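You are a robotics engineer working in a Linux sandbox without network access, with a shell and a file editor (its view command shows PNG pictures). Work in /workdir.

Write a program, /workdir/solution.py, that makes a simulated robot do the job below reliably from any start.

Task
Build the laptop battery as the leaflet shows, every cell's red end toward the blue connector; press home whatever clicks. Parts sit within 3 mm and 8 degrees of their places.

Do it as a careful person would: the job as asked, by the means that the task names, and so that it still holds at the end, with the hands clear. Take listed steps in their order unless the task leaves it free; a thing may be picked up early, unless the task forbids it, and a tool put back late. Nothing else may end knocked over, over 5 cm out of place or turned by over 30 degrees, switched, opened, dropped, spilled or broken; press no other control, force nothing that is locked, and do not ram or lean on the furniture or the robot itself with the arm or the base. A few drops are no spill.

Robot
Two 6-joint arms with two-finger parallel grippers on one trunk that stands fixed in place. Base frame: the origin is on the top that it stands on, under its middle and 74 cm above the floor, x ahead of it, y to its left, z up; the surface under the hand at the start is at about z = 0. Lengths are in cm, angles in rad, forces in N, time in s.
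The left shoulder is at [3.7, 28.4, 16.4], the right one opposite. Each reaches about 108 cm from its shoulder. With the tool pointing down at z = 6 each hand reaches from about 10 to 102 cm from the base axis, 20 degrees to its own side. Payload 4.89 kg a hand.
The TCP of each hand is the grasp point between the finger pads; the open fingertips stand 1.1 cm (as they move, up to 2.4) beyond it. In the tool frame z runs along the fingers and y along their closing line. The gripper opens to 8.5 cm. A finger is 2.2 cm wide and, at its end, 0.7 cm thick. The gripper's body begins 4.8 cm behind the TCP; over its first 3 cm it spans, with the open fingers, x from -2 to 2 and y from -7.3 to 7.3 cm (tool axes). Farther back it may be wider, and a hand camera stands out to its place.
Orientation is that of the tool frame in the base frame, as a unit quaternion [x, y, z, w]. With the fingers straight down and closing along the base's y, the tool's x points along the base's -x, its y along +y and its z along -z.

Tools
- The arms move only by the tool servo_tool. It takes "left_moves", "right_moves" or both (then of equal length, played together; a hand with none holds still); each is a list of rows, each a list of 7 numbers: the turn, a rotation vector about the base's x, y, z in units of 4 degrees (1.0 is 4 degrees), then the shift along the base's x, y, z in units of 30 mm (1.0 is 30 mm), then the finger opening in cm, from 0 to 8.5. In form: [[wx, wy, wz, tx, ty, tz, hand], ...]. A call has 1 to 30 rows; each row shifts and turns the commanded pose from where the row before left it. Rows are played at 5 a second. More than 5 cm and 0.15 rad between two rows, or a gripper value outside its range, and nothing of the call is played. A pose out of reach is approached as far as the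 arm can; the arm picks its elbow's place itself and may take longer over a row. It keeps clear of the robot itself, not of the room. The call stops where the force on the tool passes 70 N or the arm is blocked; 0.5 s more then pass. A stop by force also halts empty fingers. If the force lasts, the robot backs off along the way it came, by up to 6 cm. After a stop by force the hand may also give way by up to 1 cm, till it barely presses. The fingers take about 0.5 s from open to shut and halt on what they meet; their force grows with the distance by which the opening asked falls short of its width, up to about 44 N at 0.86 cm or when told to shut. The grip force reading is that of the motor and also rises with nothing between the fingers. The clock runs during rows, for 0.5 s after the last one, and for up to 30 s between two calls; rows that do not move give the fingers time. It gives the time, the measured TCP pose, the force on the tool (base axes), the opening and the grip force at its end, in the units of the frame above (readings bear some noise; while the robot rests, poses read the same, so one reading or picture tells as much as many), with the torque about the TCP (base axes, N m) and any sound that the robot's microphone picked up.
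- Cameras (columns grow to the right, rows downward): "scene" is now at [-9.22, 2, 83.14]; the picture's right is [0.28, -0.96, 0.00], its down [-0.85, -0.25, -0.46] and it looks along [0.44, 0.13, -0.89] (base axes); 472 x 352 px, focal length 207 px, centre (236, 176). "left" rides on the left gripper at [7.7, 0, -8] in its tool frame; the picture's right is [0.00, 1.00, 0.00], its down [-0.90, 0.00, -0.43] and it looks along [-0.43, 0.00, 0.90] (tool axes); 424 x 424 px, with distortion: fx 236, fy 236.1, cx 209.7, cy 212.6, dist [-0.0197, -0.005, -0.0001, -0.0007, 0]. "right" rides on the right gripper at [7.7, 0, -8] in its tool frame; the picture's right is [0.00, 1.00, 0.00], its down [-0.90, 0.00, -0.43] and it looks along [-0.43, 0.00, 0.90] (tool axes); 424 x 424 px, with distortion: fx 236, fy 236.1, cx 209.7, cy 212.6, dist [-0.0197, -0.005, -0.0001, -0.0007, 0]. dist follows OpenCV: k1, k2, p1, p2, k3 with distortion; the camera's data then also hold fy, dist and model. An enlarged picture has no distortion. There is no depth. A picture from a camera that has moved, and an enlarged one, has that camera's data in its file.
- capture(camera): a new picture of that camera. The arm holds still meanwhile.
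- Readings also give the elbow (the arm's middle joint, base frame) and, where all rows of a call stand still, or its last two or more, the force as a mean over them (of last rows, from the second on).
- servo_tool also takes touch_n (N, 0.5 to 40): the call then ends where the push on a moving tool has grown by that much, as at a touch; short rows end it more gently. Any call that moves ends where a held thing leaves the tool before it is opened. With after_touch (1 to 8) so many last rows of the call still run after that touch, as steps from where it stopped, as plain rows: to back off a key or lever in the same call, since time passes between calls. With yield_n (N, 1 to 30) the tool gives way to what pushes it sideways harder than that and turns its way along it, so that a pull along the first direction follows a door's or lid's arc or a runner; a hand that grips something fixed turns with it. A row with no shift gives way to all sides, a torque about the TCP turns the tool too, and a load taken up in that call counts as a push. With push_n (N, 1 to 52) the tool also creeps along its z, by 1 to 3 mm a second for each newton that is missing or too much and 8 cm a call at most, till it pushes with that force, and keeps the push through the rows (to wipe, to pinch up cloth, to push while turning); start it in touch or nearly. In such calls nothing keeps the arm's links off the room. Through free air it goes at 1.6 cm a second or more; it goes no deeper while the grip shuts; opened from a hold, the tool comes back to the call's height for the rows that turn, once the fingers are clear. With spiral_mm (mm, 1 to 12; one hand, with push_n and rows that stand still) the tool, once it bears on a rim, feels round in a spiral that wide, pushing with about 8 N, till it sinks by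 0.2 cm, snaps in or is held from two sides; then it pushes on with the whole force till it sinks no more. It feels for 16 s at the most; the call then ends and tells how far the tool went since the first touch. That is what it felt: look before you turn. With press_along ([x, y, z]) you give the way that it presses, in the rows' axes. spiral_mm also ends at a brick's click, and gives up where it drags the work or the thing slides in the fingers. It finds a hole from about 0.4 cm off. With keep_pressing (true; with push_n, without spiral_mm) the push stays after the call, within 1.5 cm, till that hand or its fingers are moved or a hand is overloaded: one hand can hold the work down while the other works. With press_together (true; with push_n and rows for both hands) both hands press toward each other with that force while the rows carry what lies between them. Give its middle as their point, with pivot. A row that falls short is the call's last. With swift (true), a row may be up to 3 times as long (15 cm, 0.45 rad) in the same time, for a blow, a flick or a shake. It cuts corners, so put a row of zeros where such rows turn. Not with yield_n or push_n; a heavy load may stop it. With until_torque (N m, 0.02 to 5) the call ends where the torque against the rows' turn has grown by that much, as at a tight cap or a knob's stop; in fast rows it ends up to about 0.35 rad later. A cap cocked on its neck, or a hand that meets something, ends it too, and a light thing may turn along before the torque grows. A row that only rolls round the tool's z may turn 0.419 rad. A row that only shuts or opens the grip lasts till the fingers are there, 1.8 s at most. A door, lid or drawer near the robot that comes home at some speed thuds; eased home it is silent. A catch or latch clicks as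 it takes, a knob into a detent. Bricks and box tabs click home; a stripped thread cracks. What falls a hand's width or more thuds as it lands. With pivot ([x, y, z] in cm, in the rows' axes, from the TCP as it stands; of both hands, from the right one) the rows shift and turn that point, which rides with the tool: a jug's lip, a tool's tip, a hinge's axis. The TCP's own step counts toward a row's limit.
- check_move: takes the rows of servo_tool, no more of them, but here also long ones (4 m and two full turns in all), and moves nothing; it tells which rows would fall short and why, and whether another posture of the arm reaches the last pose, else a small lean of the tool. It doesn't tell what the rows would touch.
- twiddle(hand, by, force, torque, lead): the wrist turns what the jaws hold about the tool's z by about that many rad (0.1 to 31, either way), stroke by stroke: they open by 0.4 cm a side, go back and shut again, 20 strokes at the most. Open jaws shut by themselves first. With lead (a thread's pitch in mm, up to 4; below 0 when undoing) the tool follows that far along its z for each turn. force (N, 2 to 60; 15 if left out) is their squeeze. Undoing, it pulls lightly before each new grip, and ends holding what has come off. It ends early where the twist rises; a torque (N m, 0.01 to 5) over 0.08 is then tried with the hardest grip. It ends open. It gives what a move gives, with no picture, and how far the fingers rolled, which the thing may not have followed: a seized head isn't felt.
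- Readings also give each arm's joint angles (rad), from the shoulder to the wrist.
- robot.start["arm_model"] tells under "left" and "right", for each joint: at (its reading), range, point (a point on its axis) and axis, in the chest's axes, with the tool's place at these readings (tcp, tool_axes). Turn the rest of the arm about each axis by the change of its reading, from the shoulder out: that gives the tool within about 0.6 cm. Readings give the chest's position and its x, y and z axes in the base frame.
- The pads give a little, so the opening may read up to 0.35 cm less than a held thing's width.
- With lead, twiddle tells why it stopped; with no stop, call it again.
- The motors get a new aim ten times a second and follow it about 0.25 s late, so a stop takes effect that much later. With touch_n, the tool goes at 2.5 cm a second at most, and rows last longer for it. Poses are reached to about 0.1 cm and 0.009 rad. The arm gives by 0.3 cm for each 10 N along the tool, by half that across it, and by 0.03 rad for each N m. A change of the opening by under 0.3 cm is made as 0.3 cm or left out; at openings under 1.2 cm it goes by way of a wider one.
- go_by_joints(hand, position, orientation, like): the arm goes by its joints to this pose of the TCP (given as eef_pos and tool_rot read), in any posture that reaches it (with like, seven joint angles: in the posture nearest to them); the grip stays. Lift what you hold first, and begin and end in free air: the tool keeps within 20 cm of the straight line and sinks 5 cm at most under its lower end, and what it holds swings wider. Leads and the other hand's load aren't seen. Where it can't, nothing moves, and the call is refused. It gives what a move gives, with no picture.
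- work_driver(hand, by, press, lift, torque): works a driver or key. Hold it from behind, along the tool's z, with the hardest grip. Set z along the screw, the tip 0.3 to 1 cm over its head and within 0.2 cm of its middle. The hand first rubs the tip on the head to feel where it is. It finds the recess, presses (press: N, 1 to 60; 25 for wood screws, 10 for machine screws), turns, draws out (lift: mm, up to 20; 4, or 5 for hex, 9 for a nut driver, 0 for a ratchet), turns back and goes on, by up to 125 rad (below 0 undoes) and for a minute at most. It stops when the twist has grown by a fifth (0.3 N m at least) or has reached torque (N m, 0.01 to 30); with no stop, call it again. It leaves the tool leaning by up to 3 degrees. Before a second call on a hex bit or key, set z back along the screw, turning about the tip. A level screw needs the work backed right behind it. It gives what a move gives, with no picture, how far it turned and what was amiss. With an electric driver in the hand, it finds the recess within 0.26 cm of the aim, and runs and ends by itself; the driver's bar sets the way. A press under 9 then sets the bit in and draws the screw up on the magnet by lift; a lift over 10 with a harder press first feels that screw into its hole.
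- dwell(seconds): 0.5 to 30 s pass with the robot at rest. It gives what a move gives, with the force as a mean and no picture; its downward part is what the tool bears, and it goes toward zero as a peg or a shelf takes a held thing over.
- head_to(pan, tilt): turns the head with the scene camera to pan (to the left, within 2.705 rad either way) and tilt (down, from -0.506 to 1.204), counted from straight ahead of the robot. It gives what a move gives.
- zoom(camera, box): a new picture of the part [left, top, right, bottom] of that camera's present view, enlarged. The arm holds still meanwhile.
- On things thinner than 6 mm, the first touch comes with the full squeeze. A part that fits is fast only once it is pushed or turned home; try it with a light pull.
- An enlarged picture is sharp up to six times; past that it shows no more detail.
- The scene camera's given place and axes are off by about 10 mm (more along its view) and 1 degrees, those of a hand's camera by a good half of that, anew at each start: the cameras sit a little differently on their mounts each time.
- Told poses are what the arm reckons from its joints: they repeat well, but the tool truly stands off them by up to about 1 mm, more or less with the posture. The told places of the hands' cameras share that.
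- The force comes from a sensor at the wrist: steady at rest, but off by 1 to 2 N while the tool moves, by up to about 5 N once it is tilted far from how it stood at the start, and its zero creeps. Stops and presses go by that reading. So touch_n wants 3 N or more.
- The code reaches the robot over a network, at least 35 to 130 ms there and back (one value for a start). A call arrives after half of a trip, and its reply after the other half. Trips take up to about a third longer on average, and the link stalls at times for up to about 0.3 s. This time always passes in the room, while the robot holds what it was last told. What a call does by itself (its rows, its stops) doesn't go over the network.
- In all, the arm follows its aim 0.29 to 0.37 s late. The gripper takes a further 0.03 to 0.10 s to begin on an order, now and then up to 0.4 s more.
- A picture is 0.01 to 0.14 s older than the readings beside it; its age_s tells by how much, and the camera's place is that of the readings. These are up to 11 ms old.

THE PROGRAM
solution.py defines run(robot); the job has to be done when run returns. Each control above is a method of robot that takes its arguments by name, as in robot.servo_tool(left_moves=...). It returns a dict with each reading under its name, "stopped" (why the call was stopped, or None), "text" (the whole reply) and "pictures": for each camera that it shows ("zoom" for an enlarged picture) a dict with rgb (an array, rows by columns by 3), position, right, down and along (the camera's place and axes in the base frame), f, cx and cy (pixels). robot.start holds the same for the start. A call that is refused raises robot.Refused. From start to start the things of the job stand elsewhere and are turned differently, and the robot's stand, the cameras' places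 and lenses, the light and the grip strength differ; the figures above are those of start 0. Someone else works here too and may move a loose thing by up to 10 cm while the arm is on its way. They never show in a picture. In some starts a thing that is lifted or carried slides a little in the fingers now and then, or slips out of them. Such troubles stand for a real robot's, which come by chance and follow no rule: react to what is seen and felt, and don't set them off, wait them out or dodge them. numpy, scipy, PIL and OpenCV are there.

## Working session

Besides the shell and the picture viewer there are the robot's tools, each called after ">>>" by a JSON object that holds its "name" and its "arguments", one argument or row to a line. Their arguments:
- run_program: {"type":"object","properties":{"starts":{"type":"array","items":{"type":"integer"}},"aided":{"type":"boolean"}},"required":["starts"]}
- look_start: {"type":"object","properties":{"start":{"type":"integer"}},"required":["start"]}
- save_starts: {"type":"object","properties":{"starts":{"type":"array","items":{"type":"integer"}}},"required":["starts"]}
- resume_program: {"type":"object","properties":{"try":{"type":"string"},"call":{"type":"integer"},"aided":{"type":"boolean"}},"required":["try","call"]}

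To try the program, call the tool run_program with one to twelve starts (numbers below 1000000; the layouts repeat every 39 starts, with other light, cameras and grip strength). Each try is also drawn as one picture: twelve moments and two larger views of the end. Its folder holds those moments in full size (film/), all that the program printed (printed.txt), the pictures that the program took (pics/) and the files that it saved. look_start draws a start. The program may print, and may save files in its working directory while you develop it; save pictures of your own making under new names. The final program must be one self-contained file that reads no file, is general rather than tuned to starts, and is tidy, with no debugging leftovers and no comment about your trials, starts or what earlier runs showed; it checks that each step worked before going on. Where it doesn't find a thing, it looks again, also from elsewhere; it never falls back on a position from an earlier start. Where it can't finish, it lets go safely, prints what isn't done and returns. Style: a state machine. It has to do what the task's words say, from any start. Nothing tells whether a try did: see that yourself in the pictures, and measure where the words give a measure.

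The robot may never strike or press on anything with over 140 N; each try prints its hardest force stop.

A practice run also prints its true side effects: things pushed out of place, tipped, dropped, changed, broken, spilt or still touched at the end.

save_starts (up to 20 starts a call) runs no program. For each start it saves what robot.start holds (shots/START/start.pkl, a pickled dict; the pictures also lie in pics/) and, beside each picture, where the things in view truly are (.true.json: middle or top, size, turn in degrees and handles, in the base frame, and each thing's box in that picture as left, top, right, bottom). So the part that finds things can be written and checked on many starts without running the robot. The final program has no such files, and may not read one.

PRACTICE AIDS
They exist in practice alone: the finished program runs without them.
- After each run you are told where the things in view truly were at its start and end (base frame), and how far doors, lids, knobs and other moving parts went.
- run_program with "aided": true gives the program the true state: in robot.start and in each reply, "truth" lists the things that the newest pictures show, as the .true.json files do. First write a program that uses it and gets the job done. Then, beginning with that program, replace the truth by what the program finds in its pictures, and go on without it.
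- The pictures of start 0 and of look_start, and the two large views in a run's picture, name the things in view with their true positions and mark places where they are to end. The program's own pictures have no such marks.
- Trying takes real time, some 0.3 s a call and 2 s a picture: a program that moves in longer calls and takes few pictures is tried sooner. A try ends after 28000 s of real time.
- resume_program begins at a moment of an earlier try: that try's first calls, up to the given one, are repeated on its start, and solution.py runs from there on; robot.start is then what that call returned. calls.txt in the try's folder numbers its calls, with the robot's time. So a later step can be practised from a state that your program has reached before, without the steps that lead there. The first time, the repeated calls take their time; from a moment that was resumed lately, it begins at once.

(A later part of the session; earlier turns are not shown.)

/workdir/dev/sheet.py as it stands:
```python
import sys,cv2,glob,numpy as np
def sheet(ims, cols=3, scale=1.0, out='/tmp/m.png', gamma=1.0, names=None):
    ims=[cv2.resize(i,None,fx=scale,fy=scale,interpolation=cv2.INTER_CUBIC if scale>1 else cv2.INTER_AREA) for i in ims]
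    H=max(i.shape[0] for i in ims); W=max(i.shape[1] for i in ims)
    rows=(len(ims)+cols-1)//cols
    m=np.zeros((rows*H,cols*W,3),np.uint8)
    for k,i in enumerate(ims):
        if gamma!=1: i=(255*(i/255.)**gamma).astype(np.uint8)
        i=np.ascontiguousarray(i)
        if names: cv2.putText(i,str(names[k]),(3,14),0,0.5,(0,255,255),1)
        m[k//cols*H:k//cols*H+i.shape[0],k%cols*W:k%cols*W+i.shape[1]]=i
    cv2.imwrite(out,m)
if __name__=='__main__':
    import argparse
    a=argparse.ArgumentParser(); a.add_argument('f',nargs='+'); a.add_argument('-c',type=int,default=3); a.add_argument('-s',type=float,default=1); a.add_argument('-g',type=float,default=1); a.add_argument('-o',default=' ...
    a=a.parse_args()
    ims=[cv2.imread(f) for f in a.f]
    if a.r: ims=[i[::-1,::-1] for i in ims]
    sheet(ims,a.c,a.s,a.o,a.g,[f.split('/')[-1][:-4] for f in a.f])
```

```bash
cd /workdir && cat dev/trace.py dev/log.py dev/off.py dev/x_goon.py && ls runs | tail -20 && ls runs/018_start0 && ls shots | head -50
```

```text
import traceback, copy, sys, os
ASM=[None]; CALLS=[0]; T0=time.time()
KEY={'cell':'green battery','upper shell':'upper battery','lower shell':'lower battery'}
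def _near(kind,p):
    T=[t for t in TRUTH[0] if KEY.get(kind.name,kind.name) in t['name']]
    return min(T,key=lambda t:np.linalg.norm(np.array(t['centre'])-p)) if T else None
def _truth(kind,p):
    t=_near(kind,p)
    return 'T%s y%d t%d'%(t['centre'],t.get('yaw'),t.get('tilt')) if t else ''
FITS=[]; DEPTH=[0]
_fit=fit
def fit(kind,start,views,spread,frame=np.eye(3),reach=0.5):
    pose,s=_fit(kind,start,views,spread,frame,reach)
    FITS.append(dict(state=TAG[0],kind=kind.name,start=(start.p,start.R),views=[v.index for v in views],spread=spread,frame=frame,reach=reach,pose=(pose.p,pose.R),support=s))
    if not DEPTH[0]:
        d=frame.T@(pose.p-start.p); w=np.degrees(frame.T@rotvec(pose.R@start.R.T))
        print('   #%d %s v%s sup %.2f %s y%.1f t%.1f d%s w%s %s'%(len(FITS)-1,kind.name[-9:],[v.index for v in views],s,pose.p,bearing(pose.R[:,0]),angle_between(pose.R[:,2],UP),d,w.round(1),_truth(kind,pose.p)))
    return pose,s
def _quiet(cls,name,show):
    f=cls.__dict__[name]
    def g(self,*a,**k):
        DEPTH[0]+=1
        try: r=f(self,*a,**k)
        finally: DEPTH[0]-=1
        if not DEPTH[0]: show(self,r,a)
        return r
    setattr(cls,name,g)
for c in (Kind,*Kind.__subclasses__(),*Block.__subclasses__()):
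    if 'recognise' in c.__dict__:
        _quiet(c,'recognise',lambda s,r,a:print('   recognise %s v%s #%d sup %.2f %s y%.1f t%.1f R2%s %s'%(s.name[-9:],[v.index for v in a[1]],len(FITS)-1,r[1],r[0].p,bearing(r[0].R[:,0]),angle_between(r[0].R[:,2],UP),r[0].R[2],_truth(s,r[0].p))))
_quiet(Bench,'take_in',lambda s,r,a:print('   take_in v%d'%a[0].index,{k.name[-5:]:s.wanted(k) for k in LOOSE_KINDS if s.wanted(k)}))
_feel=Arm.feel
def feel(self,goal,*a,**k):
    r=_feel(self,goal,*a,**k); asm=ASM[0]
    gap=' gap %.2f'%((self.pose@asm.held).p[2]-(asm.bench.shell@asm.place.seat).p[2]) if TAG[0]=='insert' else ''
    if r or TAG[0]!='pick': print('   feel',a,'touch' if r else 'free','left',self.pose.p-goal.p,'F',self.force,'w',self.width,gap)
    return r
Arm.feel=feel
_push=Arm.push
def push(self,most):
    z=self.pose.p[2]; r=_push(self,most); print('   push',r,'F',self.force,'dz %.2f'%(self.pose.p[2]-z)); return r
Arm.push=push
_read=Arm.read
def read(self,reply):
    _read(self,reply); NOW[0]=reply.get('t',0)
    for l in reply['text'].split('\n'):
        if not l.startswith(('t:','left','right','chest','head','stops so far')) and 'as much as was asked' not in l: print('   !!',l[:200],'t=%.1f'%NOW[0],self.pose.p)
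Arm.read=read
_mount=solve_mount
def solve_mount(arm,sightings,shell):
    r=_mount(arm,sightings,shell); print('   mount',arm.name,[len(c) for _,c in sightings],'rms %.3f'%r[1],r[0].p,'y%.2f'%bearing(r[0].R[:,0])); return r
_plan=Assembly.plan_grip
def plan_grip(self):
    r=_plan(self); g=self.grip
    print('   plan',self.arm.name,'%s cost %.1f open %.2f roll %d z%s'%(g.purpose,g.cost,g.opening,self.arm.roll(g.tool),g.tool.R[:,2]) if r else None); return r
Assembly.plan_grip=plan_grip
_hold=Assembly.check_hold
def check_hold(self,*a):
    arm=self.arm; before=arm.pose@self.held; r=_hold(self,*a); t=_near(self.part.kind,before.p)
    if t: print('   HOLD %s truth-expected (tool axes) %s tilt %d; taken %s'%(self.part.kind.name[-9:],(np.array(t['centre'])-before.p)@arm.pose.R,t['tilt'],((arm.pose@self.held).p-before.p)@arm.pose.R))
    return r
Assembly.check_hold=check_hold
LAST={}
def verdict(asm):
    sh=[t for t in TRUTH[0] if 'lower battery' in t['name']]
    if not sh: return
    S=flat_pose(np.array(sh[0]['centre'])*(1,1,0)+(0,0,1),sh[0]['yaw'])
    for i,pl in enumerate(asm.bench.places):
        t=_near(pl.kind,S(pl.seat.p))
        if t and np.linalg.norm(S.local(t['centre'])-pl.seat.p)<1.5:
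            LAST[i]=(S.local(t['centre'])-pl.seat.p,wrap(t['yaw']-sh[0]['yaw'],360 if pl.kind.twins==(0,) else 180),t['tilt'])
_snap2=Arm.snap
def snap2(self,*a,**k):
    v=_snap2(self,*a,**k)
    if ASM[0].bench: verdict(ASM[0])
    return v
Arm.snap=snap2
def _state(name):
    f=getattr(Assembly,name)
    def g(self):
        TAG[0]=name
        if name not in('choose',): print('[%s] t=%.0f call=%d %s'%(name,NOW[0],CALLS[0],('%s %s'%(self.place.kind.name,self.place.seat.p[:2])) if self.place and name in('examine','search') else ''),flush=True)
        if name=='choose': checkpoint(self)
        r=f(self)
        if name=='take_stock':
            print('   leaflet',self.bench.leaflet.p,self.bench.leaflet_width,'clutter',[c.pose.p for c in self.bench.clutter])
            print('   '+'; '.join('%s %s %d'%(p.kind.name[-5:],p.pose.p.round(1),bearing(p.pose.R[:,0])) for p in self.bench.parts))
        return after(self,name,r)
    setattr(Assembly,name,g)
for n in STATES: _state(n)
def checkpoint(asm): pass
def after(asm,name,r): return r
START=int(os.getcwd().split('start')[-1]) if 'start' in os.getcwd() else -1
class Counted:
    def __init__(s,r): s._r=r
    def __getattr__(s,k):
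        f=getattr(s._r,k)
        if k in('start','Refused'): return f
        def g(*a,**kw): CALLS[0]+=1; return f(*a,**kw)
        return g
def run(robot):
    out=open('trace.txt','w'); real=sys.stdout
    class Tee:
        def write(s,x): out.write(x); out.flush()
        def flush(s): pass
    sys.stdout=Tee()
    try:
        asm=ASM[0]=Assembly(Counted(robot)); asm.run()
    except BaseException: print(traceback.format_exc())
    bad=[]
    for i,(d,y,t) in sorted(LAST.items()):
        k=asm.bench.places[i].kind; print('   FINAL',i,k.name,d,y,t)
        if np.linalg.norm(d)>0.25 or abs(y)>6 or t>6: bad.append('%d:%s%s y%d t%d'%(i,k.name[-5:],d.round(1),y,t))
    sys.stdout=real; out.close()
    save(fits=FITS)
    L=open('trace.txt').read().split('\n')
    notes=[l[:70] for l in L if l and not l.startswith(('[','   '))]
    print('real %.0f s | %d seen, off: %s | %d notes:'%(time.time()-T0,len(LAST),bad,len(notes)),' | '.join(notes[-4:]))


# ======== dev logging
import pickle, time
np.set_printoptions(precision=2, suppress=True, linewidth=220)
LOG = []; TAG = ['']; TRUTH = [[]]; NOW = [0]
_snap = Arm.snap
def snap(self, target=None, field=None):
    robot = self.robot; orig = robot.zoom; got = {}
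    class P:
        def __getattr__(s, k): return getattr(robot, k)
        def zoom(s, **kw): got['r'] = orig(**kw); return got['r']
    self.robot = P()
    try: v = _snap(self, target, field)
    finally: self.robot = robot
    r = got['r']; TRUTH[0] = r.get('truth', []); pic = dict(r['pictures']['zoom'])
    v.index = len(LOG)
    LOG.append(dict(tag=TAG[0], arm=self.name, pic=pic, tool=(self.pose.p, self.pose.R), width=self.width, truth=TRUTH[0], target=target, bias=self.bias,
                    mount=(self.mount.p, self.mount.R), white=self.white))
    return v
Arm.snap = snap
def save(**kw): pickle.dump(dict(log=LOG, **kw), open('log.pkl', 'wb'))
"""offline helpers: load logs as Views"""
import sys,pickle,glob
sys.path.insert(0,'/workdir/dev')
from sheet import sheet
for f in sorted(glob.glob('/workdir/src/*.py')): exec(compile(open(f).read(),f,'exec'))
np.set_printoptions(precision=2,suppress=True,linewidth=220)
class FakeArm:
    def __init__(s,name): s.name=name; s.mount=Pose((0,0,0)); s.white=None
def load(run,final_mount=True):
    D=pickle.load(open(f'/workdir/runs/{run}/log.pkl','rb')); arms={n:FakeArm(n) for n in('left','right')}; V=[]
    for l in D['log']:
        a=arms[l['arm']]; a.pose=Pose(*l['tool']); a.width=l['width']; a.white=l['white']; a.mount=Pose(*l['mount'])
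        v=View(l['pic'],a); v.tag=l['tag']; v.truth=l['truth']; v.target=l['target']; v.raw=l['pic']['rgb']; v.index=len(V); V.append(v)
    return D,arms,V
def draw(v,kind=None,pose=None,img=None,col=(0,255,255)):
    if img is None: img=np.ascontiguousarray(v.raw[:,:,::-1])
    if kind is not None:
        for pts,t,s in kind.outlines(v,pose):
            h=cv2.convexHull((v.project(pose(pts))*16).astype(np.int32)); cv2.polylines(img,[h],True,col,1,cv2.LINE_AA,4)
    return img
def show(ims,cols=4,scale=0.8,names=None,gamma=1): sheet([i[::-1,::-1] for i in ims],cols,scale,names=names,gamma=gamma)
# dev: skip a place that cannot be filled and go on
def after(asm,name,r):
    if r=='leave' and name in('choose','search') and asm.place is not None:
        print('SKIPPED',asm.place); asm.place.filled=True; asm.place.seat=asm.place.seat.raised(-30)
        asm.bench.parts=[p for p in asm.bench.parts if p.kind is not asm.place.kind or p.failures<2]
        return 'choose'
    return r
Assembly.TRIES=7
008_start0
009_start0
010_start0
011_start0
012_start0
013_start0
014_start0
015_start0
016_start0
016_start12
016_start17
016_start4
017_start0
017_start12
017_start17
017_start4
018_start0
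018_start12
018_start17
018_start5
calls.txt
film
film.png
log.pkl
pics
printed.txt
solution.py
trace.txt
0
1
10
11
12
13
14
15
16
17
18
19
2
3
4
5
6
7
8
9
```

```bash
cd /workdir && cat runs/018_start17/trace.txt | cut -c1-200 | sed -n '1,400p' | awk 'NR>150' | head -330
```

```text
   recognise cell v[107, 108] #126 sup 0.78 [42.91 32.1   1.92] y-1.2 t0.1 R2[-0. -0.  1.] T[42.9, 32.1, 1.9] y-1 t0
   plan left fit cost 0.1 open 2.90 roll -6 z[-0.  0. -1.]
[pick] t=468 call=410 
   #127 cell v[109] sup 0.00 [42.91 32.1   1.92] y-1.2 t0.1 d[0. 0. 0.] w[0. 0. 0.] T[35.9, 27.6, 1.9] y-93 t82
The cell has moved.
[examine] t=470 call=412 cell [-7.75 -1.35]
   recognise cell v[110, 111] #129 sup 0.00 [42.91 32.1   1.94] y-1.2 t0.0 R2[-0.  0.  1.] T[37.2, 27.6, 1.9] y-93 t0
The cell is not where it was.
[search] t=473 call=418 cell [-7.75 -1.35]
   take_in v112 {}
[examine] t=475 call=421 cell [-7.75 -1.35]
   recognise cell v[113, 114] #134 sup 0.89 [37.22 27.57  1.95] y-92.7 t0.0 R2[ 0. -0.  1.] T[37.2, 27.6, 1.9] y-93 t0
   plan left fit cost 0.7 open 2.90 roll 89 z[-0. -0. -1.]
[pick] t=479 call=428 
   #135 cell v[115] sup 0.78 [37.19 27.62  1.95] y-92.8 t0.0 d[-0.02  0.05 -0.  ] w[-0.   0.  -0.1] T[37.2, 27.6, 1.9] y-93 t0
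   !! stopped in row 6 (left hand): the held thing left the tool; the commanded pose is now the measured one t=490.1 [37.32 27.69  5.19]
pick: the part slipped out of the fingers
[recover] t=490 call=434 
[search] t=494 call=436 cell [-7.75 -1.35]
   take_in v116 {'clamp': -1}
[examine] t=497 call=439 cell [-7.75 -1.35]
   #137 wer shell v[117, 118] sup 0.72 [29.79  5.5   1.04] y-90.0 t0.0 d[-0.01 -0.02  0.  ] w[-0. -0. -0.] T[29.8, 5.5, 2.2] y-90 t0
   recognise cell v[119, 120] #139 sup 0.89 [36.94 27.61  1.93] y-92.7 t0.0 R2[ 0. -0.  1.] T[36.9, 27.6, 1.9] y-93 t22
   plan left fit cost 0.7 open 2.90 roll 89 z[-0. -0. -1.]
[pick] t=504 call=450 
   #140 cell v[121] sup 0.79 [36.93 27.64  1.93] y-92.8 t0.0 d[-0.01  0.03 -0.  ] w[-0.   0.  -0.1] T[36.9, 27.6, 1.9] y-93 t22
[insert] t=517 call=457 
   #141 cell v[122] sup 0.73 [28.45 13.24  6.24] y-89.6 t1.8 d[ 0.04 -0.04  0.01] w[ 0.   1.8 -0.3] T[28.4, 13.2, 6.2] y-90 t22
   #142 cell v[122] sup 0.72 [28.45 13.24  6.24] y-89.6 t1.8 d[ 0.04 -0.04  0.01] w[ 0.   1.8 -0.3] T[28.4, 13.2, 6.2] y-90 t22
   HOLD cell truth-expected (tool axes) [0.07 0.02 0.05] tilt 22; taken [ 0.04 -0.04  0.01]
   feel (4,) free left [ 0.06  0.02 -0.07] F [-0.1  0.8 -0.7] w 1.79  gap 0.93
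[press] t=528 call=466 
   feel (5,) touch left [-0.   -0.01  0.55] F [-0.3  0.9  1.1] w 0.0 
[check] t=536 call=470 
   #143 wer shell v[124, 125] sup 0.82 [29.88  5.5   1.04] y-90.0 t0.0 d[ 0.09 -0.   -0.  ] w[ 0.  0. -0.] T[29.9, 5.5, 2.2] y-90 t0
   #144 cell v[123, 126] sup 0.55 [28.45 13.31  2.26] y-90.0 t1.7 d[-0.07 -0.08  0.12] w[0.1 1.7 0. ] T[28.5, 13.2, 2.1] y-90 t22
   JUDGE cell sup 0.55 off [-0.07 -0.08  0.12] deg 1.7 standing 0.00 home False
[examine] t=539 call=475 cell [-0.89 -1.35]
   recognise cell v[127, 128] #146 sup 0.75 [24.66 35.58  1.93] y70.8 t0.0 R2[-0.  0.  1.] T[24.6, 35.6, 1.9] y71 t45
   plan left fit cost 1.8 open 2.90 roll 60 z[-0.24  0.08 -0.97]
[pick] t=545 call=482 
   #147 cell v[129] sup 0.72 [24.59 35.53  1.93] y70.8 t0.0 d[-0.07 -0.06  0.  ] w[-0.  0. -0.] T[24.6, 35.6, 1.9] y71 t45
[insert] t=556 call=489 
   #148 cell v[130] sup 0.57 [28.51  6.29  6.29] y-89.1 t1.4 d[-0.11  0.02 -0.04] w[ 0.  -1.3 -0.5] T[28.5, 6.3, 6.3] y-90 t31
   #149 cell v[130] sup 0.58 [28.52  6.38  6.45] y-89.3 t0.6 d[-0.03  0.03 -0.19] w[-0.   0.7 -0.4] T[28.5, 6.3, 6.3] y-90 t31
   HOLD cell truth-expected (tool axes) [-0.1   0.01 -0.04] tilt 31; taken [-0.11  0.02 -0.04]
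   feel (4,) free left [-0.07  0.05 -0.  ] F [-0.1  1.  -0.4] w 1.79  gap 1.00
[press] t=572 call=498 
   feel (5,) touch left [-0.02  0.01  0.56] F [-0.6  0.8  1.6] w 0.0 
[check] t=579 call=502 
   #150 wer shell v[132, 133] sup 0.79 [29.87  5.52  1.04] y-90.0 t0.0 d[-0.01  0.02  0.  ] w[-0.  0.  0.] T[29.9, 5.5, 2.2] y-90 t0
   #151 cell v[131, 134] sup 0.52 [28.42  6.44  2.3 ] y-90.0 t1.8 d[-0.04 -0.1   0.16] w[ 0.1 -1.8  0. ] T[28.5, 6.4, 2.1] y-90 t40
   JUDGE cell sup 0.52 off [-0.04 -0.1   0.16] deg 1.8 standing 0.00 home False
[examine] t=583 call=507 cell [ 5.97 -1.35]
   recognise cell v[135, 136] #152 sup 0.84 [34.48 40.17  1.8 ] y-114.9 t16.7 R2[0.29 0.   0.96] T[34.5, 40.2, 1.7] y-115 t17
   plan left fit cost 0.3 open 2.90 roll 30 z[-0.12 -0.26 -0.96]
[pick] t=588 call=514 
   #153 cell v[137] sup 0.70 [34.49 40.21  1.79] y-115.3 t16.7 d[ 0.01  0.03 -0.  ] w[-0.   0.  -0.4] T[34.5, 40.2, 1.7] y-115 t17
[insert] t=601 call=521 
   #154 cell v[138] sup 0.66 [28.47 -0.45  6.24] y-90.5 t1.0 d[ 0.01  0.01 -0.01] w[-0.   0.9  0.4] T[28.5, -0.5, 6.1] y-90 t4
   #155 cell v[138] sup 0.66 [28.47 -0.46  6.27] y-90.5 t0.8 d[ 0.02  0.01 -0.04] w[-0.   0.7  0.5] T[28.5, -0.5, 6.1] y-90 t4
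   HOLD cell truth-expected (tool axes) [ 0.07 -0.02  0.14] tilt 4; taken [ 0.01  0.01 -0.01]
   feel (4,) free left [0.   0.04 0.01] F [ 0.4  1.  -0.1] w 1.79  gap 1.01
[press] t=614 call=530 
   feel (5,) touch left [-0.01  0.04  0.55] F [-0.8  1.   0.6] w 0.0 
[check] t=621 call=534 
   #156 wer shell v[140, 141] sup 0.73 [29.89  5.49  1.04] y-90.0 t0.0 d[ 0.02 -0.03 -0.  ] w[-0.  -0.  -0.1] T[29.9, 5.5, 2.2] y-90 t0
   #157 cell v[139, 142] sup 0.61 [28.57 -0.55  2.38] y-89.7 t1.1 d[0.06 0.04 0.24] w[ 0.1 -1.1  0.4] T[28.6, -0.5, 2.1] y-90 t0
   JUDGE cell sup 0.61 off [0.06 0.04 0.24] deg 1.1 standing 0.00 home False
[examine] t=625 call=539 thermal fuse [10.86 -1.59]
   #158 wer shell v[143, 144] sup 0.76 [29.96  5.41  0.96] y-90.1 t0.0 d[ 0.07 -0.07 -0.  ] w[-0.  -0.  -0.1] T[29.9, 5.5, 2.2] y-90 t0
   recognise rmal fuse v[145, 146, 147] #167 sup 0.88 [ 49.82 -23.51   0.31] y97.7 t90.0 R2[-0.  1.  0.] T[49.7, -23.5, 0.4] y98 t90
   plan right move cost 11.3 open 2.10 roll 1 z[ 0.26  0.03 -0.97]
[pick] t=642 call=555 
   #168 rmal fuse v[148] sup 0.98 [ 49.83 -23.54   0.31] y97.9 t90.0 d[ 0.01 -0.02 -0.  ] w[0.  0.  0.2] T[49.7, -23.5, 0.4] y98 t90
[set_aside] t=656 call=564 
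   feel (4,) touch left [0.05 0.05 0.39] F [ 0.   0.3 -0.2] w 1.22 
[examine] t=671 call=573 thermal fuse [10.86 -1.59]
   recognise rmal fuse v[149, 150, 151] #174 sup 0.91 [ 40.4  -19.53   1.32] y-0.4 t90.0 R2[ 0. -1. -0.] T[40.3, -19.5, 1.4] y180 t90
   plan right roll cost 3.4 open 2.10 roll 51 z[-0.   -0.57 -0.82]
[pick] t=681 call=583 
   #175 rmal fuse v[152] sup 0.99 [ 40.43 -19.55   1.32] y-0.4 t90.0 d[ 0.03 -0.01  0.  ] w[-0.  0. -0.] T[40.3, -19.5, 1.4] y180 t90
[set_aside] t=694 call=591 
   feel (4,) touch left [0.05 0.02 0.39] F [-0.5  0.4 -0.7] w 1.22 
[examine] t=710 call=600 thermal fuse [10.86 -1.59]
   recognise rmal fuse v[153, 154, 155] #183 sup 0.91 [ 40.45 -12.23   1.66] y0.7 t0.0 R2[ 0. -0.  1.] T[40.4, -12.2, 1.7] y-179 t0
   plan right fit cost 0.2 open 1.60 roll -23 z[ 0. -0. -1.]
[pick] t=719 call=610 
   #184 rmal fuse v[156] sup 0.98 [ 40.44 -12.24   1.66] y0.5 t0.0 d[-0.02 -0.01 -0.  ] w[ 0.  -0.  -0.2] T[40.4, -12.2, 1.7] y-179 t0
[insert] t=731 call=617 
   #185 rmal fuse v[157] sup 0.48 [28.34 -5.44  5.21] y89.9 t0.1 d[ 0.09 -0.    0.02] w[ 0.   0.3 -0. ] T[28.3, -5.3, 5.3] y-90 t2
   #186 rmal fuse v[157] sup 0.56 [28.34 -5.36  5.08] y89.9 t1.3 d[ 0.01 -0.01  0.15] w[ 0.  -0.9 -0. ] T[28.3, -5.3, 5.3] y-90 t2
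   HOLD rmal fuse truth-expected (tool axes) [-0.05  0.04 -0.07] tilt 2; taken [ 0.09 -0.    0.02]
   feel (10,) touch left [0.03 0.05 0.59] F [-0.2 -0.7  0.9] w 0.67  gap 0.08
[press] t=745 call=627 
   feel (5,) touch left [-0.    0.04  0.69] F [-0.5 -0.3  1.4] w 0.0 
   !! heard: snap t=753.5 [28.41 -5.41  5.35]
   push True F [-4.1 -5.2 22.2] dz -0.17
   feel (5,) touch left [-0.   -0.01  0.59] F [-0.3 -0.7  1.3] w 0.0 
[check] t=760 call=637 
   #187 wer shell v[159, 160] sup 0.76 [29.98  5.36  0.96] y-90.1 t0.0 d[ 0.02 -0.05  0.  ] w[0. 0. 0.] T[29.9, 5.6, 2.2] y-90 t0
   #188 rmal fuse v[158, 161] sup 0.85 [28.38 -5.3   2.47] y90.9 t0.0 d[ 0.19 -0.01  0.11] w[-0.  0.  1.] T[28.3, -5.3, 2.4] y-90 t0
   JUDGE thermal fuse sup 0.85 off [ 0.19 -0.01  0.11] deg 1.0 standing 0.00 home True
[examine] t=764 call=642 connector [10.85  0.6 ]
   recognise connector v[162, 163, 164] #196 sup 0.75 [44.91  7.07  1.  ] y-178.0 t120.9 R2[-0.86 -0.03 -0.51] T[44.8, 7.1, 1.1] y0 t121
   #197 per shell v[162, 163, 164] sup 0.62 [39.63  5.52  1.62] y-89.8 t1.1 d[ 0.    0.03 -0.29] w[ 0.  -0.6  0.2] T[39.5, 5.5, 1.8] y-90 t0
   plan right move cost 12.8 open 3.30 roll -39 z[-0.02 -0.03 -1.  ]
[pick] t=775 call=654 
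   #198 connector v[165] sup 0.96 [44.93  7.03  1.  ] y-178.0 t120.9 d[ 0.02 -0.04 -0.  ] w[ 0. -0.  0.] T[44.8, 7.1, 1.1] y0 t121
[set_aside] t=787 call=661 
   feel (4,) touch left [-0.02 -0.01  0.41] F [-0.5  0.7  0.1] w 2.4 
[examine] t=802 call=670 connector [10.85  0.6 ]
   recognise connector v[166, 167, 168] #206 sup 0.88 [ 40.37 -12.19   1.56] y-16.5 t90.0 R2[-1. -0. -0.] T[40.3, -12.1, 1.6] y-13 t90
   plan right roll cost 3.4 open 3.30 roll 45 z[ 0.   -0.57 -0.82]
[pick] t=812 call=680 
   #207 connector v[169] sup 0.95 [ 40.39 -12.15   1.56] y-69.1 t90.0 d[0.02 0.04 0.  ] w[-0.  -0.  -0.2] T[40.3, -12.1, 1.6] y-13 t90
[set_aside] t=824 call=687 
   feel (4,) touch left [0.01 0.04 0.4 ] F [-0.4  0.3 -0.6] w 2.4 
[examine] t=838 call=694 connector [10.85  0.6 ]
   recognise connector v[170, 171, 172] #214 sup 0.94 [ 40.35 -12.27   2.1 ] y90.3 t0.0 R2[-0. -0.  1.] T[40.3, -12.2, 2.1] y-90 t0
   plan right fit cost 0.6 open 3.30 roll 66 z[ 0. -0. -1.]
[pick] t=847 call=704 
   #215 connector v[173] sup 0.96 [ 40.38 -12.28   2.09] y90.0 t0.0 d[ 0.03 -0.01 -0.  ] w[-0.   0.  -0.3] T[40.3, -12.2, 2.1] y-90 t0
[insert] t=859 call=711 
   #216 connector v[174] sup 0.89 [30.57 -5.64  5.56] y89.9 t1.4 d[ 0.04 -0.02  0.02] w[ 0.   1.4 -0.1] T[30.5, -5.5, 5.6] y-90 t0
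   #217 connector v[174] sup 0.89 [30.57 -5.51  5.39] y89.9 t3.9 d[-0.09 -0.02  0.18] w[ 0.   3.9 -0.1] T[30.5, -5.5, 5.6] y-90 t0
   HOLD connector truth-expected (tool axes) [-0.1   0.05 -0.03] tilt 0; taken [ 0.04 -0.02  0.02]
   feel (10,) touch left [0.03 0.04 0.61] F [-0.5 -0.5  1.2] w 2.4  gap 0.11
[press] t=874 call=723 
   feel (5,) touch left [-0.02  0.02  0.77] F [-0.9 -0.3  0.7] w 0.0 
   !! heard: snap t=881.0 [30.54 -5.49  5.95]
   push True F [-1.5 -3.4 16.4] dz -0.15
   feel (5,) touch left [-0.   -0.03  0.65] F [-0.6 -0.8  0.9] w 0.0 
[check] t=888 call=732 
   #218 wer shell v[176, 177] sup 0.72 [29.95  5.35  0.96] y-90.2 t0.0 d[-0.03 -0.01  0.  ] w[ 0.   0.  -0.1] T[29.9, 5.6, 2.2] y-90 t0
   #219 connector v[175, 178] sup 0.61 [30.52 -5.29  2.57] y89.3 t1.1 d[0.21 0.   0.11] w[-0.1 -1.1 -0.6] T[30.5, -5.3, 2.5] y-91 t0
   JUDGE connector sup 0.61 off [0.21 0.   0.11] deg 1.2 standing 0.05 home True
[examine] t=891 call=737 protection board [-0.89  2.31]
   recognise ion board v[179, 180] #221 sup 0.66 [21.93  5.41  1.89] y-89.9 t0.0 R2[-0.  0.  1.] T[21.8, 5.5, 2.0] y-90 t0
   plan right fit cost 0.3 open 1.30 roll 34 z[ 0.  0. -1.]
[pick] t=895 call=744 
   #222 ion board v[181] sup 0.72 [21.89  5.36  1.89] y-90.3 t0.1 d[-0.04 -0.05  0.  ] w[-0.  -0.  -0.4] T[21.8, 5.5, 2.0] y-90 t0
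[insert] t=908 call=751 
   #223 ion board v[182] sup 0.75 [32.34  6.31  5.71] y-90.7 t0.6 d[-0.08 -0.01 -0.01] w[0.3 0.7 0.2] T[32.2, 6.4, 5.8] y-90 t3
   #224 ion board v[182] sup 0.83 [32.36  6.16  6.34] y-90.5 t5.7 d[ 0.07 -0.04 -0.63] w[ 0.3  6.  -0. ] T[32.2, 6.4, 5.8] y-90 t3
   HOLD ion board truth-expected (tool axes) [-0.17  0.13 -0.1 ] tilt 3; taken [-0.08 -0.01 -0.01]
   feel (4,) touch left [0.06 0.05 0.9 ] F [-1.5  0.2  0.3] w 0.35  gap 0.64
[press] t=921 call=761 
   feel (5,) touch left [ 0.   -0.07  0.54] F [-0.8 -0.1  1.1] w 0.0 
[check] t=928 call=765 
   #225 wer shell v[184, 185] sup 0.54 [29.96  5.48  0.96] y-90.1 t0.0 d[ 0.01  0.13 -0.  ] w[ 0. -0.  0.] T[29.9, 5.6, 2.2] y-90 t0
   #226 ion board v[183, 186] sup 0.69 [32.37  6.41  2.17] y-90.0 t2.6 d[-0.06  0.11  0.06] w[ 2.6 -0.2  0.1] T[32.2, 6.5, 2.2] y-90 t0
   JUDGE protection board sup 0.69 off [-0.06  0.11  0.06] deg 2.6 standing 0.00 home False
[examine] t=932 call=770 cell clamp [-5.71 -0.25]
   recognise ell clamp v[187, 188] #227 sup 0.55 [39.3  13.83  2.92] y-90.3 t7.0 R2[0.   0.12 0.99] 
   #228 per shell v[187, 188] sup 0.73 [39.61  5.6   1.73] y-90.0 t0.2 d[-0.02  0.08  0.11] w[-0.4  1.2 -0.2] T[39.5, 5.5, 1.8] y-90 t0
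   plan right fit cost 0.4 open 2.70 roll -49 z[ 0.12 -0.   -0.99]
[pick] t=936 call=777 
   #229 ell clamp v[189] sup 0.62 [39.31 13.8   2.93] y-90.6 t7.0 d[ 0.01 -0.03  0.  ] w[-0.  -0.  -0.3] 
pick: the fingers missed the cell clamp
[recover] t=943 call=782 
[examine] t=946 call=784 cell clamp [-5.71 -0.25]
   #230 wer shell v[190, 191] sup 0.52 [29.95  5.47  0.96] y-90.1 t0.0 d[-0.   -0.01 -0.  ] w[ 0. -0. -0.] T[29.9, 5.6, 2.2] y-90 t0
   recognise ell clamp v[192, 193] #232 sup 0.89 [ 31.6  -12.57   1.93] y-82.0 t0.0 R2[0. 0. 1.] T[31.5, -12.5, 2.0] y-82 t0
   plan right fit cost 0.2 open 2.70 roll -20 z[ 0. -0. -1.]
[pick] t=952 call=795 
   #233 ell clamp v[194] sup 0.95 [ 31.61 -12.58   1.93] y-82.0 t0.0 d[ 0.01 -0.01 -0.  ] w[-0.  0. -0.] T[31.5, -12.5, 2.0] y-82 t0
[insert] t=962 call=802 
   #234 ell clamp v[195] sup 0.76 [29.73 11.13  5.91] y-89.8 t6.8 d[-0.06 -0.04 -0.05] w[ 0.  -6.6 -0.1] T[29.6, 11.2, 5.9] y-90 t2
   #235 ell clamp v[195] sup 0.77 [29.72 11.12  5.92] y-89.9 t7.0 d[-0.05 -0.04 -0.07] w[-0.  -6.7 -0. ] T[29.6, 11.2, 5.9] y-90 t2
   HOLD ell clamp truth-expected (tool axes) [ 0.07  0.03 -0.04] tilt 2; taken [-0.06 -0.04 -0.05]
   feel (8,) touch left [-0.    0.    0.77] F [-0.3 -0.7  0.3] w 1.6  gap 0.35
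   feel (8,) touch left [-0.04  0.    0.61] F [-1.2 -0.9  2.3] w 1.6  gap 0.19
[press] t=979 call=815 
   feel (5,) touch left [ 0.02 -0.    0.68] F [-0.8 -0.3  1.1] w 0.0 
   !! heard: snap t=988.6 [29.75 11.19  5.68]
   push True F [-5.8 -4.8 27.5] dz -0.16
   feel (5,) touch left [-0.01 -0.03  0.57] F [-0.1 -0.5  1. ] w 0.0 
[check] t=995 call=826 
   #236 wer shell v[197, 198] sup 0.53 [29.96  5.44  0.96] y-90.0 t0.0 d[ 0.01 -0.02  0.  ] w[-0.  -0.   0.1] T[29.9, 5.5, 2.2] y-90 t0
   #237 ell clamp v[196, 199] sup 0.94 [29.71 11.19  3.3 ] y-90.2 t1.1 d[-0.04 -0.01  0.11] w[-0.5  1.  -0.2] T[29.6, 11.3, 3.2] y-90 t0
   JUDGE cell clamp sup 0.94 off [-0.04 -0.01  0.11] deg 1.1 standing 0.00 home True
[examine] t=997 call=831 cell clamp [ 1.16 -0.25]
   recognise ell clamp v[200, 201] #239 sup 0.90 [ 31.59 -17.76   1.93] y-99.8 t0.0 R2[ 0. -0.  1.] T[31.5, -17.7, 2.0] y-100 t0
   plan right fit cost 0.3 open 2.70 roll -31 z[-0.  0. -1.]
[pick] t=1002 call=838 
   #240 ell clamp v[202] sup 0.89 [ 31.56 -17.79   1.93] y-100.0 t0.1 d[-0.02 -0.03 -0.  ] w[ 0.   0.  -0.2] T[31.5, -17.7, 2.0] y-100 t0
[insert] t=1012 call=845 
   #241 ell clamp v[203] sup 0.79 [29.8   4.27  5.89] y-90.3 t7.8 d[-0.09 -0.03 -0.08] w[ 0. -8. -0.] T[29.6, 4.3, 5.9] y-90 t3
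   #242 ell clamp v[203] sup 0.81 [29.71  4.27  6.01] y-90.3 t6.8 d[-0.   -0.03 -0.2 ] w[ 0.  -7.1 -0. ] T[29.6, 4.3, 5.9] y-90 t3
   HOLD ell clamp truth-expected (tool axes) [ 0.11  0.   -0.09] tilt 3; taken [-0.09 -0.03 -0.08]
   feel (8,) touch left [-0.03 -0.03  0.81] F [-0.3 -0.4  1.3] w 1.6  gap 0.39
   feel (8,) touch left [-0.03  0.06  0.64] F [-1.4 -1.   2.6] w 1.6  gap 0.22
[press] t=1031 call=860 
   feel (5,) touch left [-0.07  0.07  0.69] F [-0.3 -0.3  0.4] w 0.0 
   !! heard: snap t=1039.0 [29.66  4.34  5.71]
   push True F [-3.9 -0.5 13.7] dz -0.14
   feel (5,) touch left [ 0.05 -0.06  0.56] F [-0.3 -0.4  0.7] w 0.0 
[check] t=1046 call=869 
   #243 wer shell v[205, 206] sup 0.55 [29.99  5.43  0.96] y-90.1 t0.0 d[ 0.03 -0.01 -0.  ] w[-0. -0. -0.] T[29.9, 5.5, 2.2] y-90 t0
   #244 ell clamp v[204, 207] sup 0.95 [29.75  4.36  3.24] y-90.8 t0.0 d[-0.08  0.01  0.05] w[-0.   0.  -0.7] T[29.6, 4.4, 3.2] y-91 t0
   JUDGE cell clamp sup 0.95 off [-0.08  0.01  0.05] deg 0.7 standing 0.00 home True
[examine] t=1048 call=874 cell clamp [ 8.02 -0.25]
   recognise ell clamp v[208, 209] #246 sup 0.93 [ 31.58 -22.96   1.94] y-86.1 t0.0 R2[-0. -0.  1.] T[31.5, -22.9, 2.0] y-86 t0
   plan right fit cost 0.1 open 2.70 roll -7 z[-0. -0. -1.]
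[pick] t=1054 call=883 
   #247 ell clamp v[210] sup 0.91 [ 31.59 -22.98   1.94] y-85.9 t0.1 d[ 0.01 -0.02 -0.  ] w[-0.   0.   0.1] T[31.5, -22.9, 2.0] y-86 t0
pick: the fingers missed the cell clamp
[recover] t=1062 call=888 
[examine] t=1068 call=892 cell clamp [ 8.02 -0.25]
   #248 wer shell v[211, 212] sup 0.55 [29.97  5.48  0.96] y-90.0 t0.0 d[-0.03  0.04  0.  ] w[0. 0. 0.] T[29.9, 5.5, 2.2] y-90 t0
   recognise ell clamp v[213, 214] #249 sup 0.57 [39.28 13.8   2.95] y-90.6 t8.6 R2[0.   0.15 0.99] 
   #250 per shell v[213, 214] sup 0.73 [39.59  5.57  1.75] y-90.0 t0.3 d[-0.02 -0.03  0.02] w[-0.1  0.1 -0. ] T[39.5, 5.5, 1.8] y-90 t0
   plan right fit cost 1.1 open 2.70 roll 129 z[ 0.15 -0.01 -0.99]
[pick] t=1074 call=903 
   #251 ell clamp v[215] sup 0.48 [39.44 13.84  2.95] y-90.4 t8.6 d[ 0.15  0.04 -0.  ] w[ 0.  -0.   0.2] 
pick: the fingers missed the cell clamp
[recover] t=1087 call=909 
[examine] t=1090 call=911 cell clamp [ 8.02 -0.25]
   #252 wer shell v[216, 217] sup 0.55 [29.98  5.44  0.96] y-90.1 t0.0 d[ 0.01 -0.04  0.  ] w[ 0. -0. -0.] T[29.9, 5.5, 2.2] y-90 t0
   recognise ell clamp v[218, 219] #254 sup 0.33 [ 31.61 -22.27   0.16] y-85.9 t0.0 R2[ 0. -0.  1.] T[31.5, -22.1, 1.7] y-86 t50
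The cell clamp is not where it was.
[examine] t=1101 call=921 cell clamp [ 8.02 -0.25]
   recognise ell clamp v[220, 221] #255 sup 0.56 [39.3  13.83  2.99] y-90.6 t8.8 R2[0.01 0.15 0.99] 
   #256 per shell v[220, 221] sup 0.72 [39.59  5.6   1.8 ] y-90.0 t0.5 d[0.   0.03 0.05] w[-0.1  0.2 -0. ] T[39.5, 5.5, 1.8] y-90 t0
   plan right move cost 10.4 open 2.70 roll -50 z[ 0.15 -0.01 -0.99]
[pick] t=1106 call=928 
   #257 ell clamp v[222] sup 0.55 [39.28 13.79  2.98] y-90.8 t8.8 d[-0.02 -0.03 -0.  ] w[ 0.   0.  -0.2] 
pick: the fingers missed the cell clamp
[recover] t=1113 call=933 
[examine] t=1116 call=935 cell clamp [ 8.02 -0.25]
   #258 wer shell v[223, 224] sup 0.54 [29.96  5.46  0.96] y-90.0 t0.0 d[-0.01  0.03  0.  ] w[ 0. -0.  0.] T[29.9, 5.5, 2.2] y-90 t0
   recognise ell clamp v[225, 226] #259 sup 0.56 [39.3  13.81  3.  ] y-90.7 t8.5 R2[0.01 0.15 0.99] 
   #260 per shell v[225, 226] sup 0.72 [39.59  5.58  1.8 ] y-90.0 t0.6 d[ 0.01 -0.02  0.  ] w[0. 0. 0.] T[39.5, 5.5, 1.8] y-90 t0
   plan right move cost 11.6 open 2.70 roll -46 z[-0.11 -0.01 -0.99]
[pick] t=1122 call=946 
   #261 ell clamp v[227] sup 0.50 [39.26 13.83  3.  ] y-90.6 t8.5 d[-0.04  0.02 -0.  ] w[-0.  0.  0.] 
pick: the fingers missed the cell clamp
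[recover] t=1130 call=951 
[examine] t=1133 call=953 cell clamp [ 8.02 -0.25]
   #262 wer shell v[228, 229] sup 0.54 [29.99  5.46  0.96] y-90.1 t0.0 d[ 0.02 -0.    0.  ] w[ 0. -0. -0.] T[29.9, 5.5, 2.2] y-90 t0
   recognise ell clamp v[230, 231] #263 sup 0.55 [39.29 13.83  2.97] y-90.5 t8.8 R2[0.01 0.15 0.99] 
   #264 per shell v[230, 231] sup 0.71 [39.59  5.6   1.78] y-90.0 t0.4 d[-0.    0.02 -0.03] w[-0.  -0.2 -0. ] T[39.5, 5.5, 1.8] y-90 t0
   plan right move cost 11.0 open 2.70 roll -50 z[ 0.15 -0.01 -0.99]
[pick] t=1138 call=964 
   #265 ell clamp v[232] sup 0.62 [39.31 13.81  2.96] y-90.7 t8.8 d[ 0.01 -0.02 -0.  ] w[-0.   0.  -0.2] 
pick: the fingers missed the cell clamp
[recover] t=1146 call=969 
[examine] t=1149 call=971 cell clamp [ 8.02 -0.25]
   #266 wer shell v[233, 234] sup 0.56 [29.96  5.45  0.96] y-90.0 t0.0 d[-0.03 -0.01 -0.  ] w[-0.  0.  0.] T[29.9, 5.5, 2.2] y-90 t0
```

View /workdir/runs/018_start17/film.png

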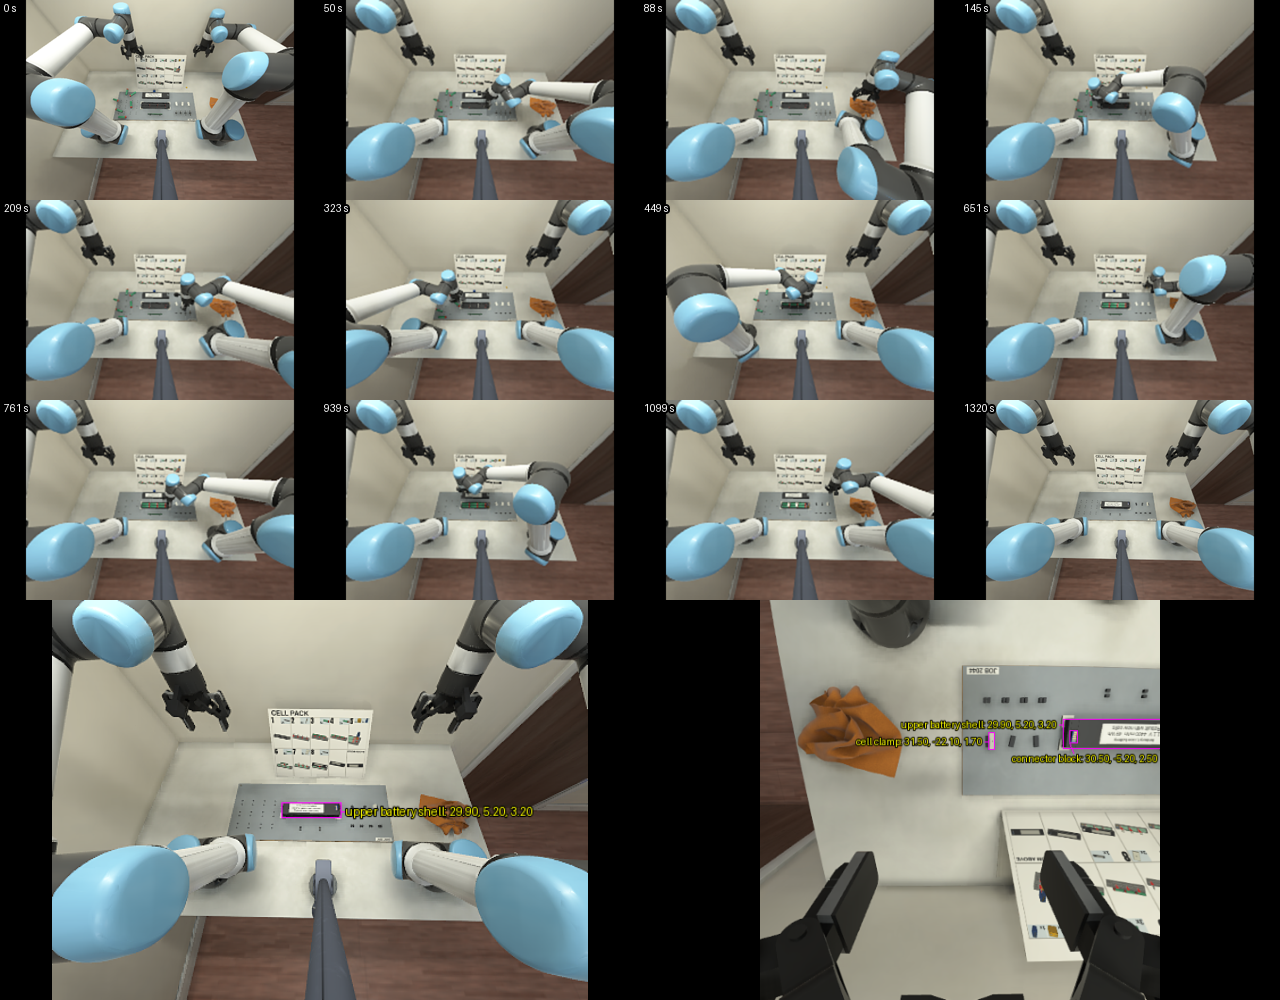

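```bash
cd /workdir && for r in runs/017_* runs/018_*; do echo == $r; grep -n -B3 'left the tool' $r/trace.txt | cut -c1-170 | grep -v '^--' | grep -E 'tool|#' ; done; sed -n '880,892p' runs/018_start17/calls.txt | cut -c1-260
```

```text
== runs/017_start0
== runs/017_start12
== runs/017_start17
32:   !! stopped in row 6 (right hand): the held thing left the tool; the commanded pose is now the measured one
== runs/017_start4
== runs/018_start0
240-   #176 ell clamp v[149] sup 0.94 [ 31.53 -12.38   1.94] y-81.9 t0.1 d[ 0.    0.02 -0.  ] w[-0.  0.  0.] T[31.5, -12.5, 2.0] y-82 t0
242:   !! stopped in row 5 (right hand): the held thing left the tool; the commanded pose is now the measured one t=780.9 [30.09  6.04  8.14]
333-   #202 ell clamp v[188] sup 0.94 [30.24 10.68  3.16] y-68.7 t1.4 d[-0.08  0.03 -0.  ] w[-0.  -0.   0.8] T[30.3, 10.5, 3.2] y-69 t2
334:   !! stopped in row 2 (right hand): the held thing left the tool; the commanded pose is now the measured one t=1078.3 [30.31 10.69  7.76]
== runs/018_start12
== runs/018_start17
93-   #98 cell v[79] sup 0.77 [30.02 26.3   2.21] y-167.5 t3.1 d[-0.   -0.01 -0.  ] w[-0.   0.   0.2] T[30.0, 26.3, 2.2] y-167 t2
95:   !! stopped in row 7 (left hand): the held thing left the tool; the commanded pose is now the measured one t=319.9 [30.44 19.27  8.08]
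165-   #135 cell v[115] sup 0.78 [37.19 27.62  1.95] y-92.8 t0.0 d[-0.02  0.05 -0.  ] w[-0.   0.  -0.1] T[37.2, 27.6, 1.9] y-93 t0
166:   !! stopped in row 6 (left hand): the held thing left the tool; the commanded pose is now the measured one t=490.1 [37.32 27.69  5.19]
== runs/018_start5
880 1053.2 s check_move
881 1054.5 s servo_tool
882 1054.6 s zoom
883 1055.0 s check_move
884 1056.4 s servo_tool
885 1056.5 s zoom
886 1057.8 s servo_tool
887 1060.3 s servo_tool
888 1061.8 s servo_tool
889 1063.4 s servo_tool
890 1065.3 s servo_tool
891 1066.5 s servo_tool
892 1067.6 s servo_tool
```

```bash
cd /workdir && for r in runs/017_* runs/018_*; do echo == $r; grep HOLD $r/trace.txt | sed 's/truth-expected (tool axes)//' | cut -c8-100 ; done | head -150
```

```text
== runs/017_start0
== runs/017_start12
== runs/017_start17
== runs/017_start4
== runs/018_start0
 act plate  [ 0.11 -0.04  0.01] tilt 0; taken [ 0.04  0.   -0.01]
 act plate  [ 0.16 -0.04 -0.  ] tilt 0; taken [ 0.    0.   -0.01]
 act plate  [ 0.1   0.06 -0.06] tilt 0; taken [ 0.02 -0.01 -0.02]
 act plate  [ 0.14 -0.01  0.24] tilt 0; taken [0.14 0.01 0.02]
 cell  [-0.1   0.05  0.15] tilt 0; taken [-0.04  0.01 -0.04]
 cell  [-0.    0.02 -0.1 ] tilt 0; taken [-0.16 -0.01 -0.08]
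 cell  [ 0.04 -0.    0.13] tilt 0; taken [ 0.1   0.03 -0.  ]
 cell  [-0.05  0.05  0.13] tilt 1; taken [-0.05 -0.04 -0.02]
 cell  [-0.03 -0.04  0.07] tilt 1; taken [ 0.04  0.01 -0.04]
 rmal fuse  [0.09 0.06 0.09] tilt 0; taken [ 0.08 -0.    0.02]
 connector  [ 0.09  0.06 -0.04] tilt 0; taken [0.01 0.02 0.02]
 ion board  [ 0.3  -0.08  0.01] tilt 3; taken [ 0.11 -0.03 -0.01]
 ell clamp  [-0.03 -0.01 -0.08] tilt 1; taken [-0.05  0.06  0.02]
 ell clamp  [ 0.02 -0.17 -0.04] tilt 2; taken [-0.04 -0.01 -0.05]
 ell clamp  [ 0.06 -0.11  0.01] tilt 5; taken [ 0.03 -0.    0.02]
 ell clamp  [-0.01 -0.18  0.04] tilt 0; taken [ 0.01 -0.02  0.02]
 ell clamp  [ 0.06 -0.13  0.02] tilt 1; taken [0.01 0.01 0.01]
 per shell  [ 0.03 -9.69  4.86] tilt 0; taken [ 0.02 -0.01  0.  ]
== runs/018_start12
 act plate  [ 0.07 -0.12 -0.06] tilt 0; taken [ 0.07 -0.03 -0.  ]
 act plate  [ 0.02  0.02 -0.09] tilt 0; taken [0.06 0.01 0.  ]
 act plate  [ 0.   -0.   -0.06] tilt 0; taken [ 0.   -0.02 -0.03]
 act plate  [ 0.02  0.01 -0.04] tilt 0; taken [ 0.04 -0.   -0.02]
 cell  [0.05 0.03 0.05] tilt 0; taken [ 0.08  0.02 -0.  ]
 cell  [0.07 0.02 0.01] tilt 54; taken [ 0.07  0.01 -0.01]
 cell  [-0.01 -0.01  0.1 ] tilt 56; taken [-0.01 -0.02 -0.03]
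 cell  [-0.02 -0.09  0.07] tilt 19; taken [-0.01 -0.01 -0.01]
 cell  [-0.06 -0.08  0.09] tilt 0; taken [-0.03 -0.02 -0.02]
 rmal fuse  [ 0.03  0.03 -0.03] tilt 3; taken [ 0.02 -0.    0.  ]
 connector  [ 0.04 -0.04 -0.08] tilt 0; taken [ 0.03 -0.    0.02]
 ell clamp  [ 0.08 -0.01 -0.1 ] tilt 3; taken [0.02 0.02 0.02]
 ell clamp  [ 0.02 -0.05 -0.03] tilt 0; taken [ 0.02 -0.03  0.02]
 ell clamp  [ 0.08  0.06 -0.14] tilt 1; taken [-0.02 -0.01 -0.01]
 per shell  [-0.19  0.01 -0.01] tilt 1; taken [-0.04 -0.04  0.14]
== runs/018_start17
 act plate  [-0.08  0.13 -0.08] tilt 0; taken [ 0.01 -0.02 -0.01]
 act plate  [-0.06  0.05 -0.03] tilt 0; taken [ 0.03 -0.    0.  ]
 act plate  [-0.07  0.15 -0.08] tilt 0; taken [ 0.03 -0.    0.01]
 act plate  [-0.05  0.1  -0.08] tilt 0; taken [ 0.    0.01 -0.01]
 cell  [ 0.09 -0.06  0.05] tilt 5; taken [ 0.08 -0.02 -0.02]
 cell  [0.15 0.01 0.04] tilt 0; taken [ 0.1  -0.01 -0.  ]
 cell  [ 0.02  0.   -0.01] tilt 14; taken [-0.02  0.   -0.04]
 cell  [0.07 0.02 0.05] tilt 22; taken [ 0.04 -0.04  0.01]
 cell  [-0.1   0.01 -0.04] tilt 31; taken [-0.11  0.02 -0.04]
 cell  [ 0.07 -0.02  0.14] tilt 4; taken [ 0.01  0.01 -0.01]
 rmal fuse  [-0.05  0.04 -0.07] tilt 2; taken [ 0.09 -0.    0.02]
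 connector  [-0.1   0.05 -0.03] tilt 0; taken [ 0.04 -0.02  0.02]
 ion board  [-0.17  0.13 -0.1 ] tilt 3; taken [-0.08 -0.01 -0.01]
 ell clamp  [ 0.07  0.03 -0.04] tilt 2; taken [-0.06 -0.04 -0.05]
 ell clamp  [ 0.11  0.   -0.09] tilt 3; taken [-0.09 -0.03 -0.08]
 per shell  [0.2  0.08 0.02] tilt 0; taken [-0.01 -0.1   0.1 ]
== runs/018_start5
 act plate  [-0.05  0.14  0.02] tilt 0; taken [ 0.02 -0.02 -0.01]
 act plate  [-0.05  0.17 -0.03] tilt 0; taken [ 0.03  0.   -0.01]
 act plate  [-0.08  0.11  0.05] tilt 0; taken [ 0.03 -0.01 -0.01]
 act plate  [-0.11  0.12  0.05] tilt 0; taken [ 0.01 -0.   -0.02]
 cell  [ 0.02 -0.05  0.1 ] tilt 0; taken [ 0.05  0.04 -0.02]
 cell  [ 0.17 -0.08  0.04] tilt 1; taken [ 0.17  0.01 -0.02]
 cell  [0.   0.05 0.04] tilt 0; taken [-0.11  0.03 -0.02]
 cell  [ 0.03 -0.06  0.05] tilt 0; taken [ 0.1   0.03 -0.04]
 cell  [-0.08  0.09 -0.01] tilt 0; taken [-0.06  0.01 -0.02]
 rmal fuse  [-0.04  0.11  0.03] tilt 2; taken [ 0.04 -0.    0.  ]
 connector  [-0.03  0.1  -0.02] tilt 1; taken [ 0.   -0.01 -0.  ]
 ion board  [ 0.23  0.19 -0.  ] tilt 1; taken [ 0.18 -0.04 -0.01]
 ell clamp  [ 0.18 -0.02  0.02] tilt 3; taken [-0.03 -0.04  0.01]
 ell clamp  [ 0.2  -0.05  0.04] tilt 1; taken [-0.   -0.02  0.01]
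 ell clamp  [ 0.18 -0.04 -0.03] tilt 2; taken [-0.09 -0.02 -0.12]
 per shell  [0.17 0.13 0.02] tilt 0; taken [-0.08 -0.02  0.07]
```

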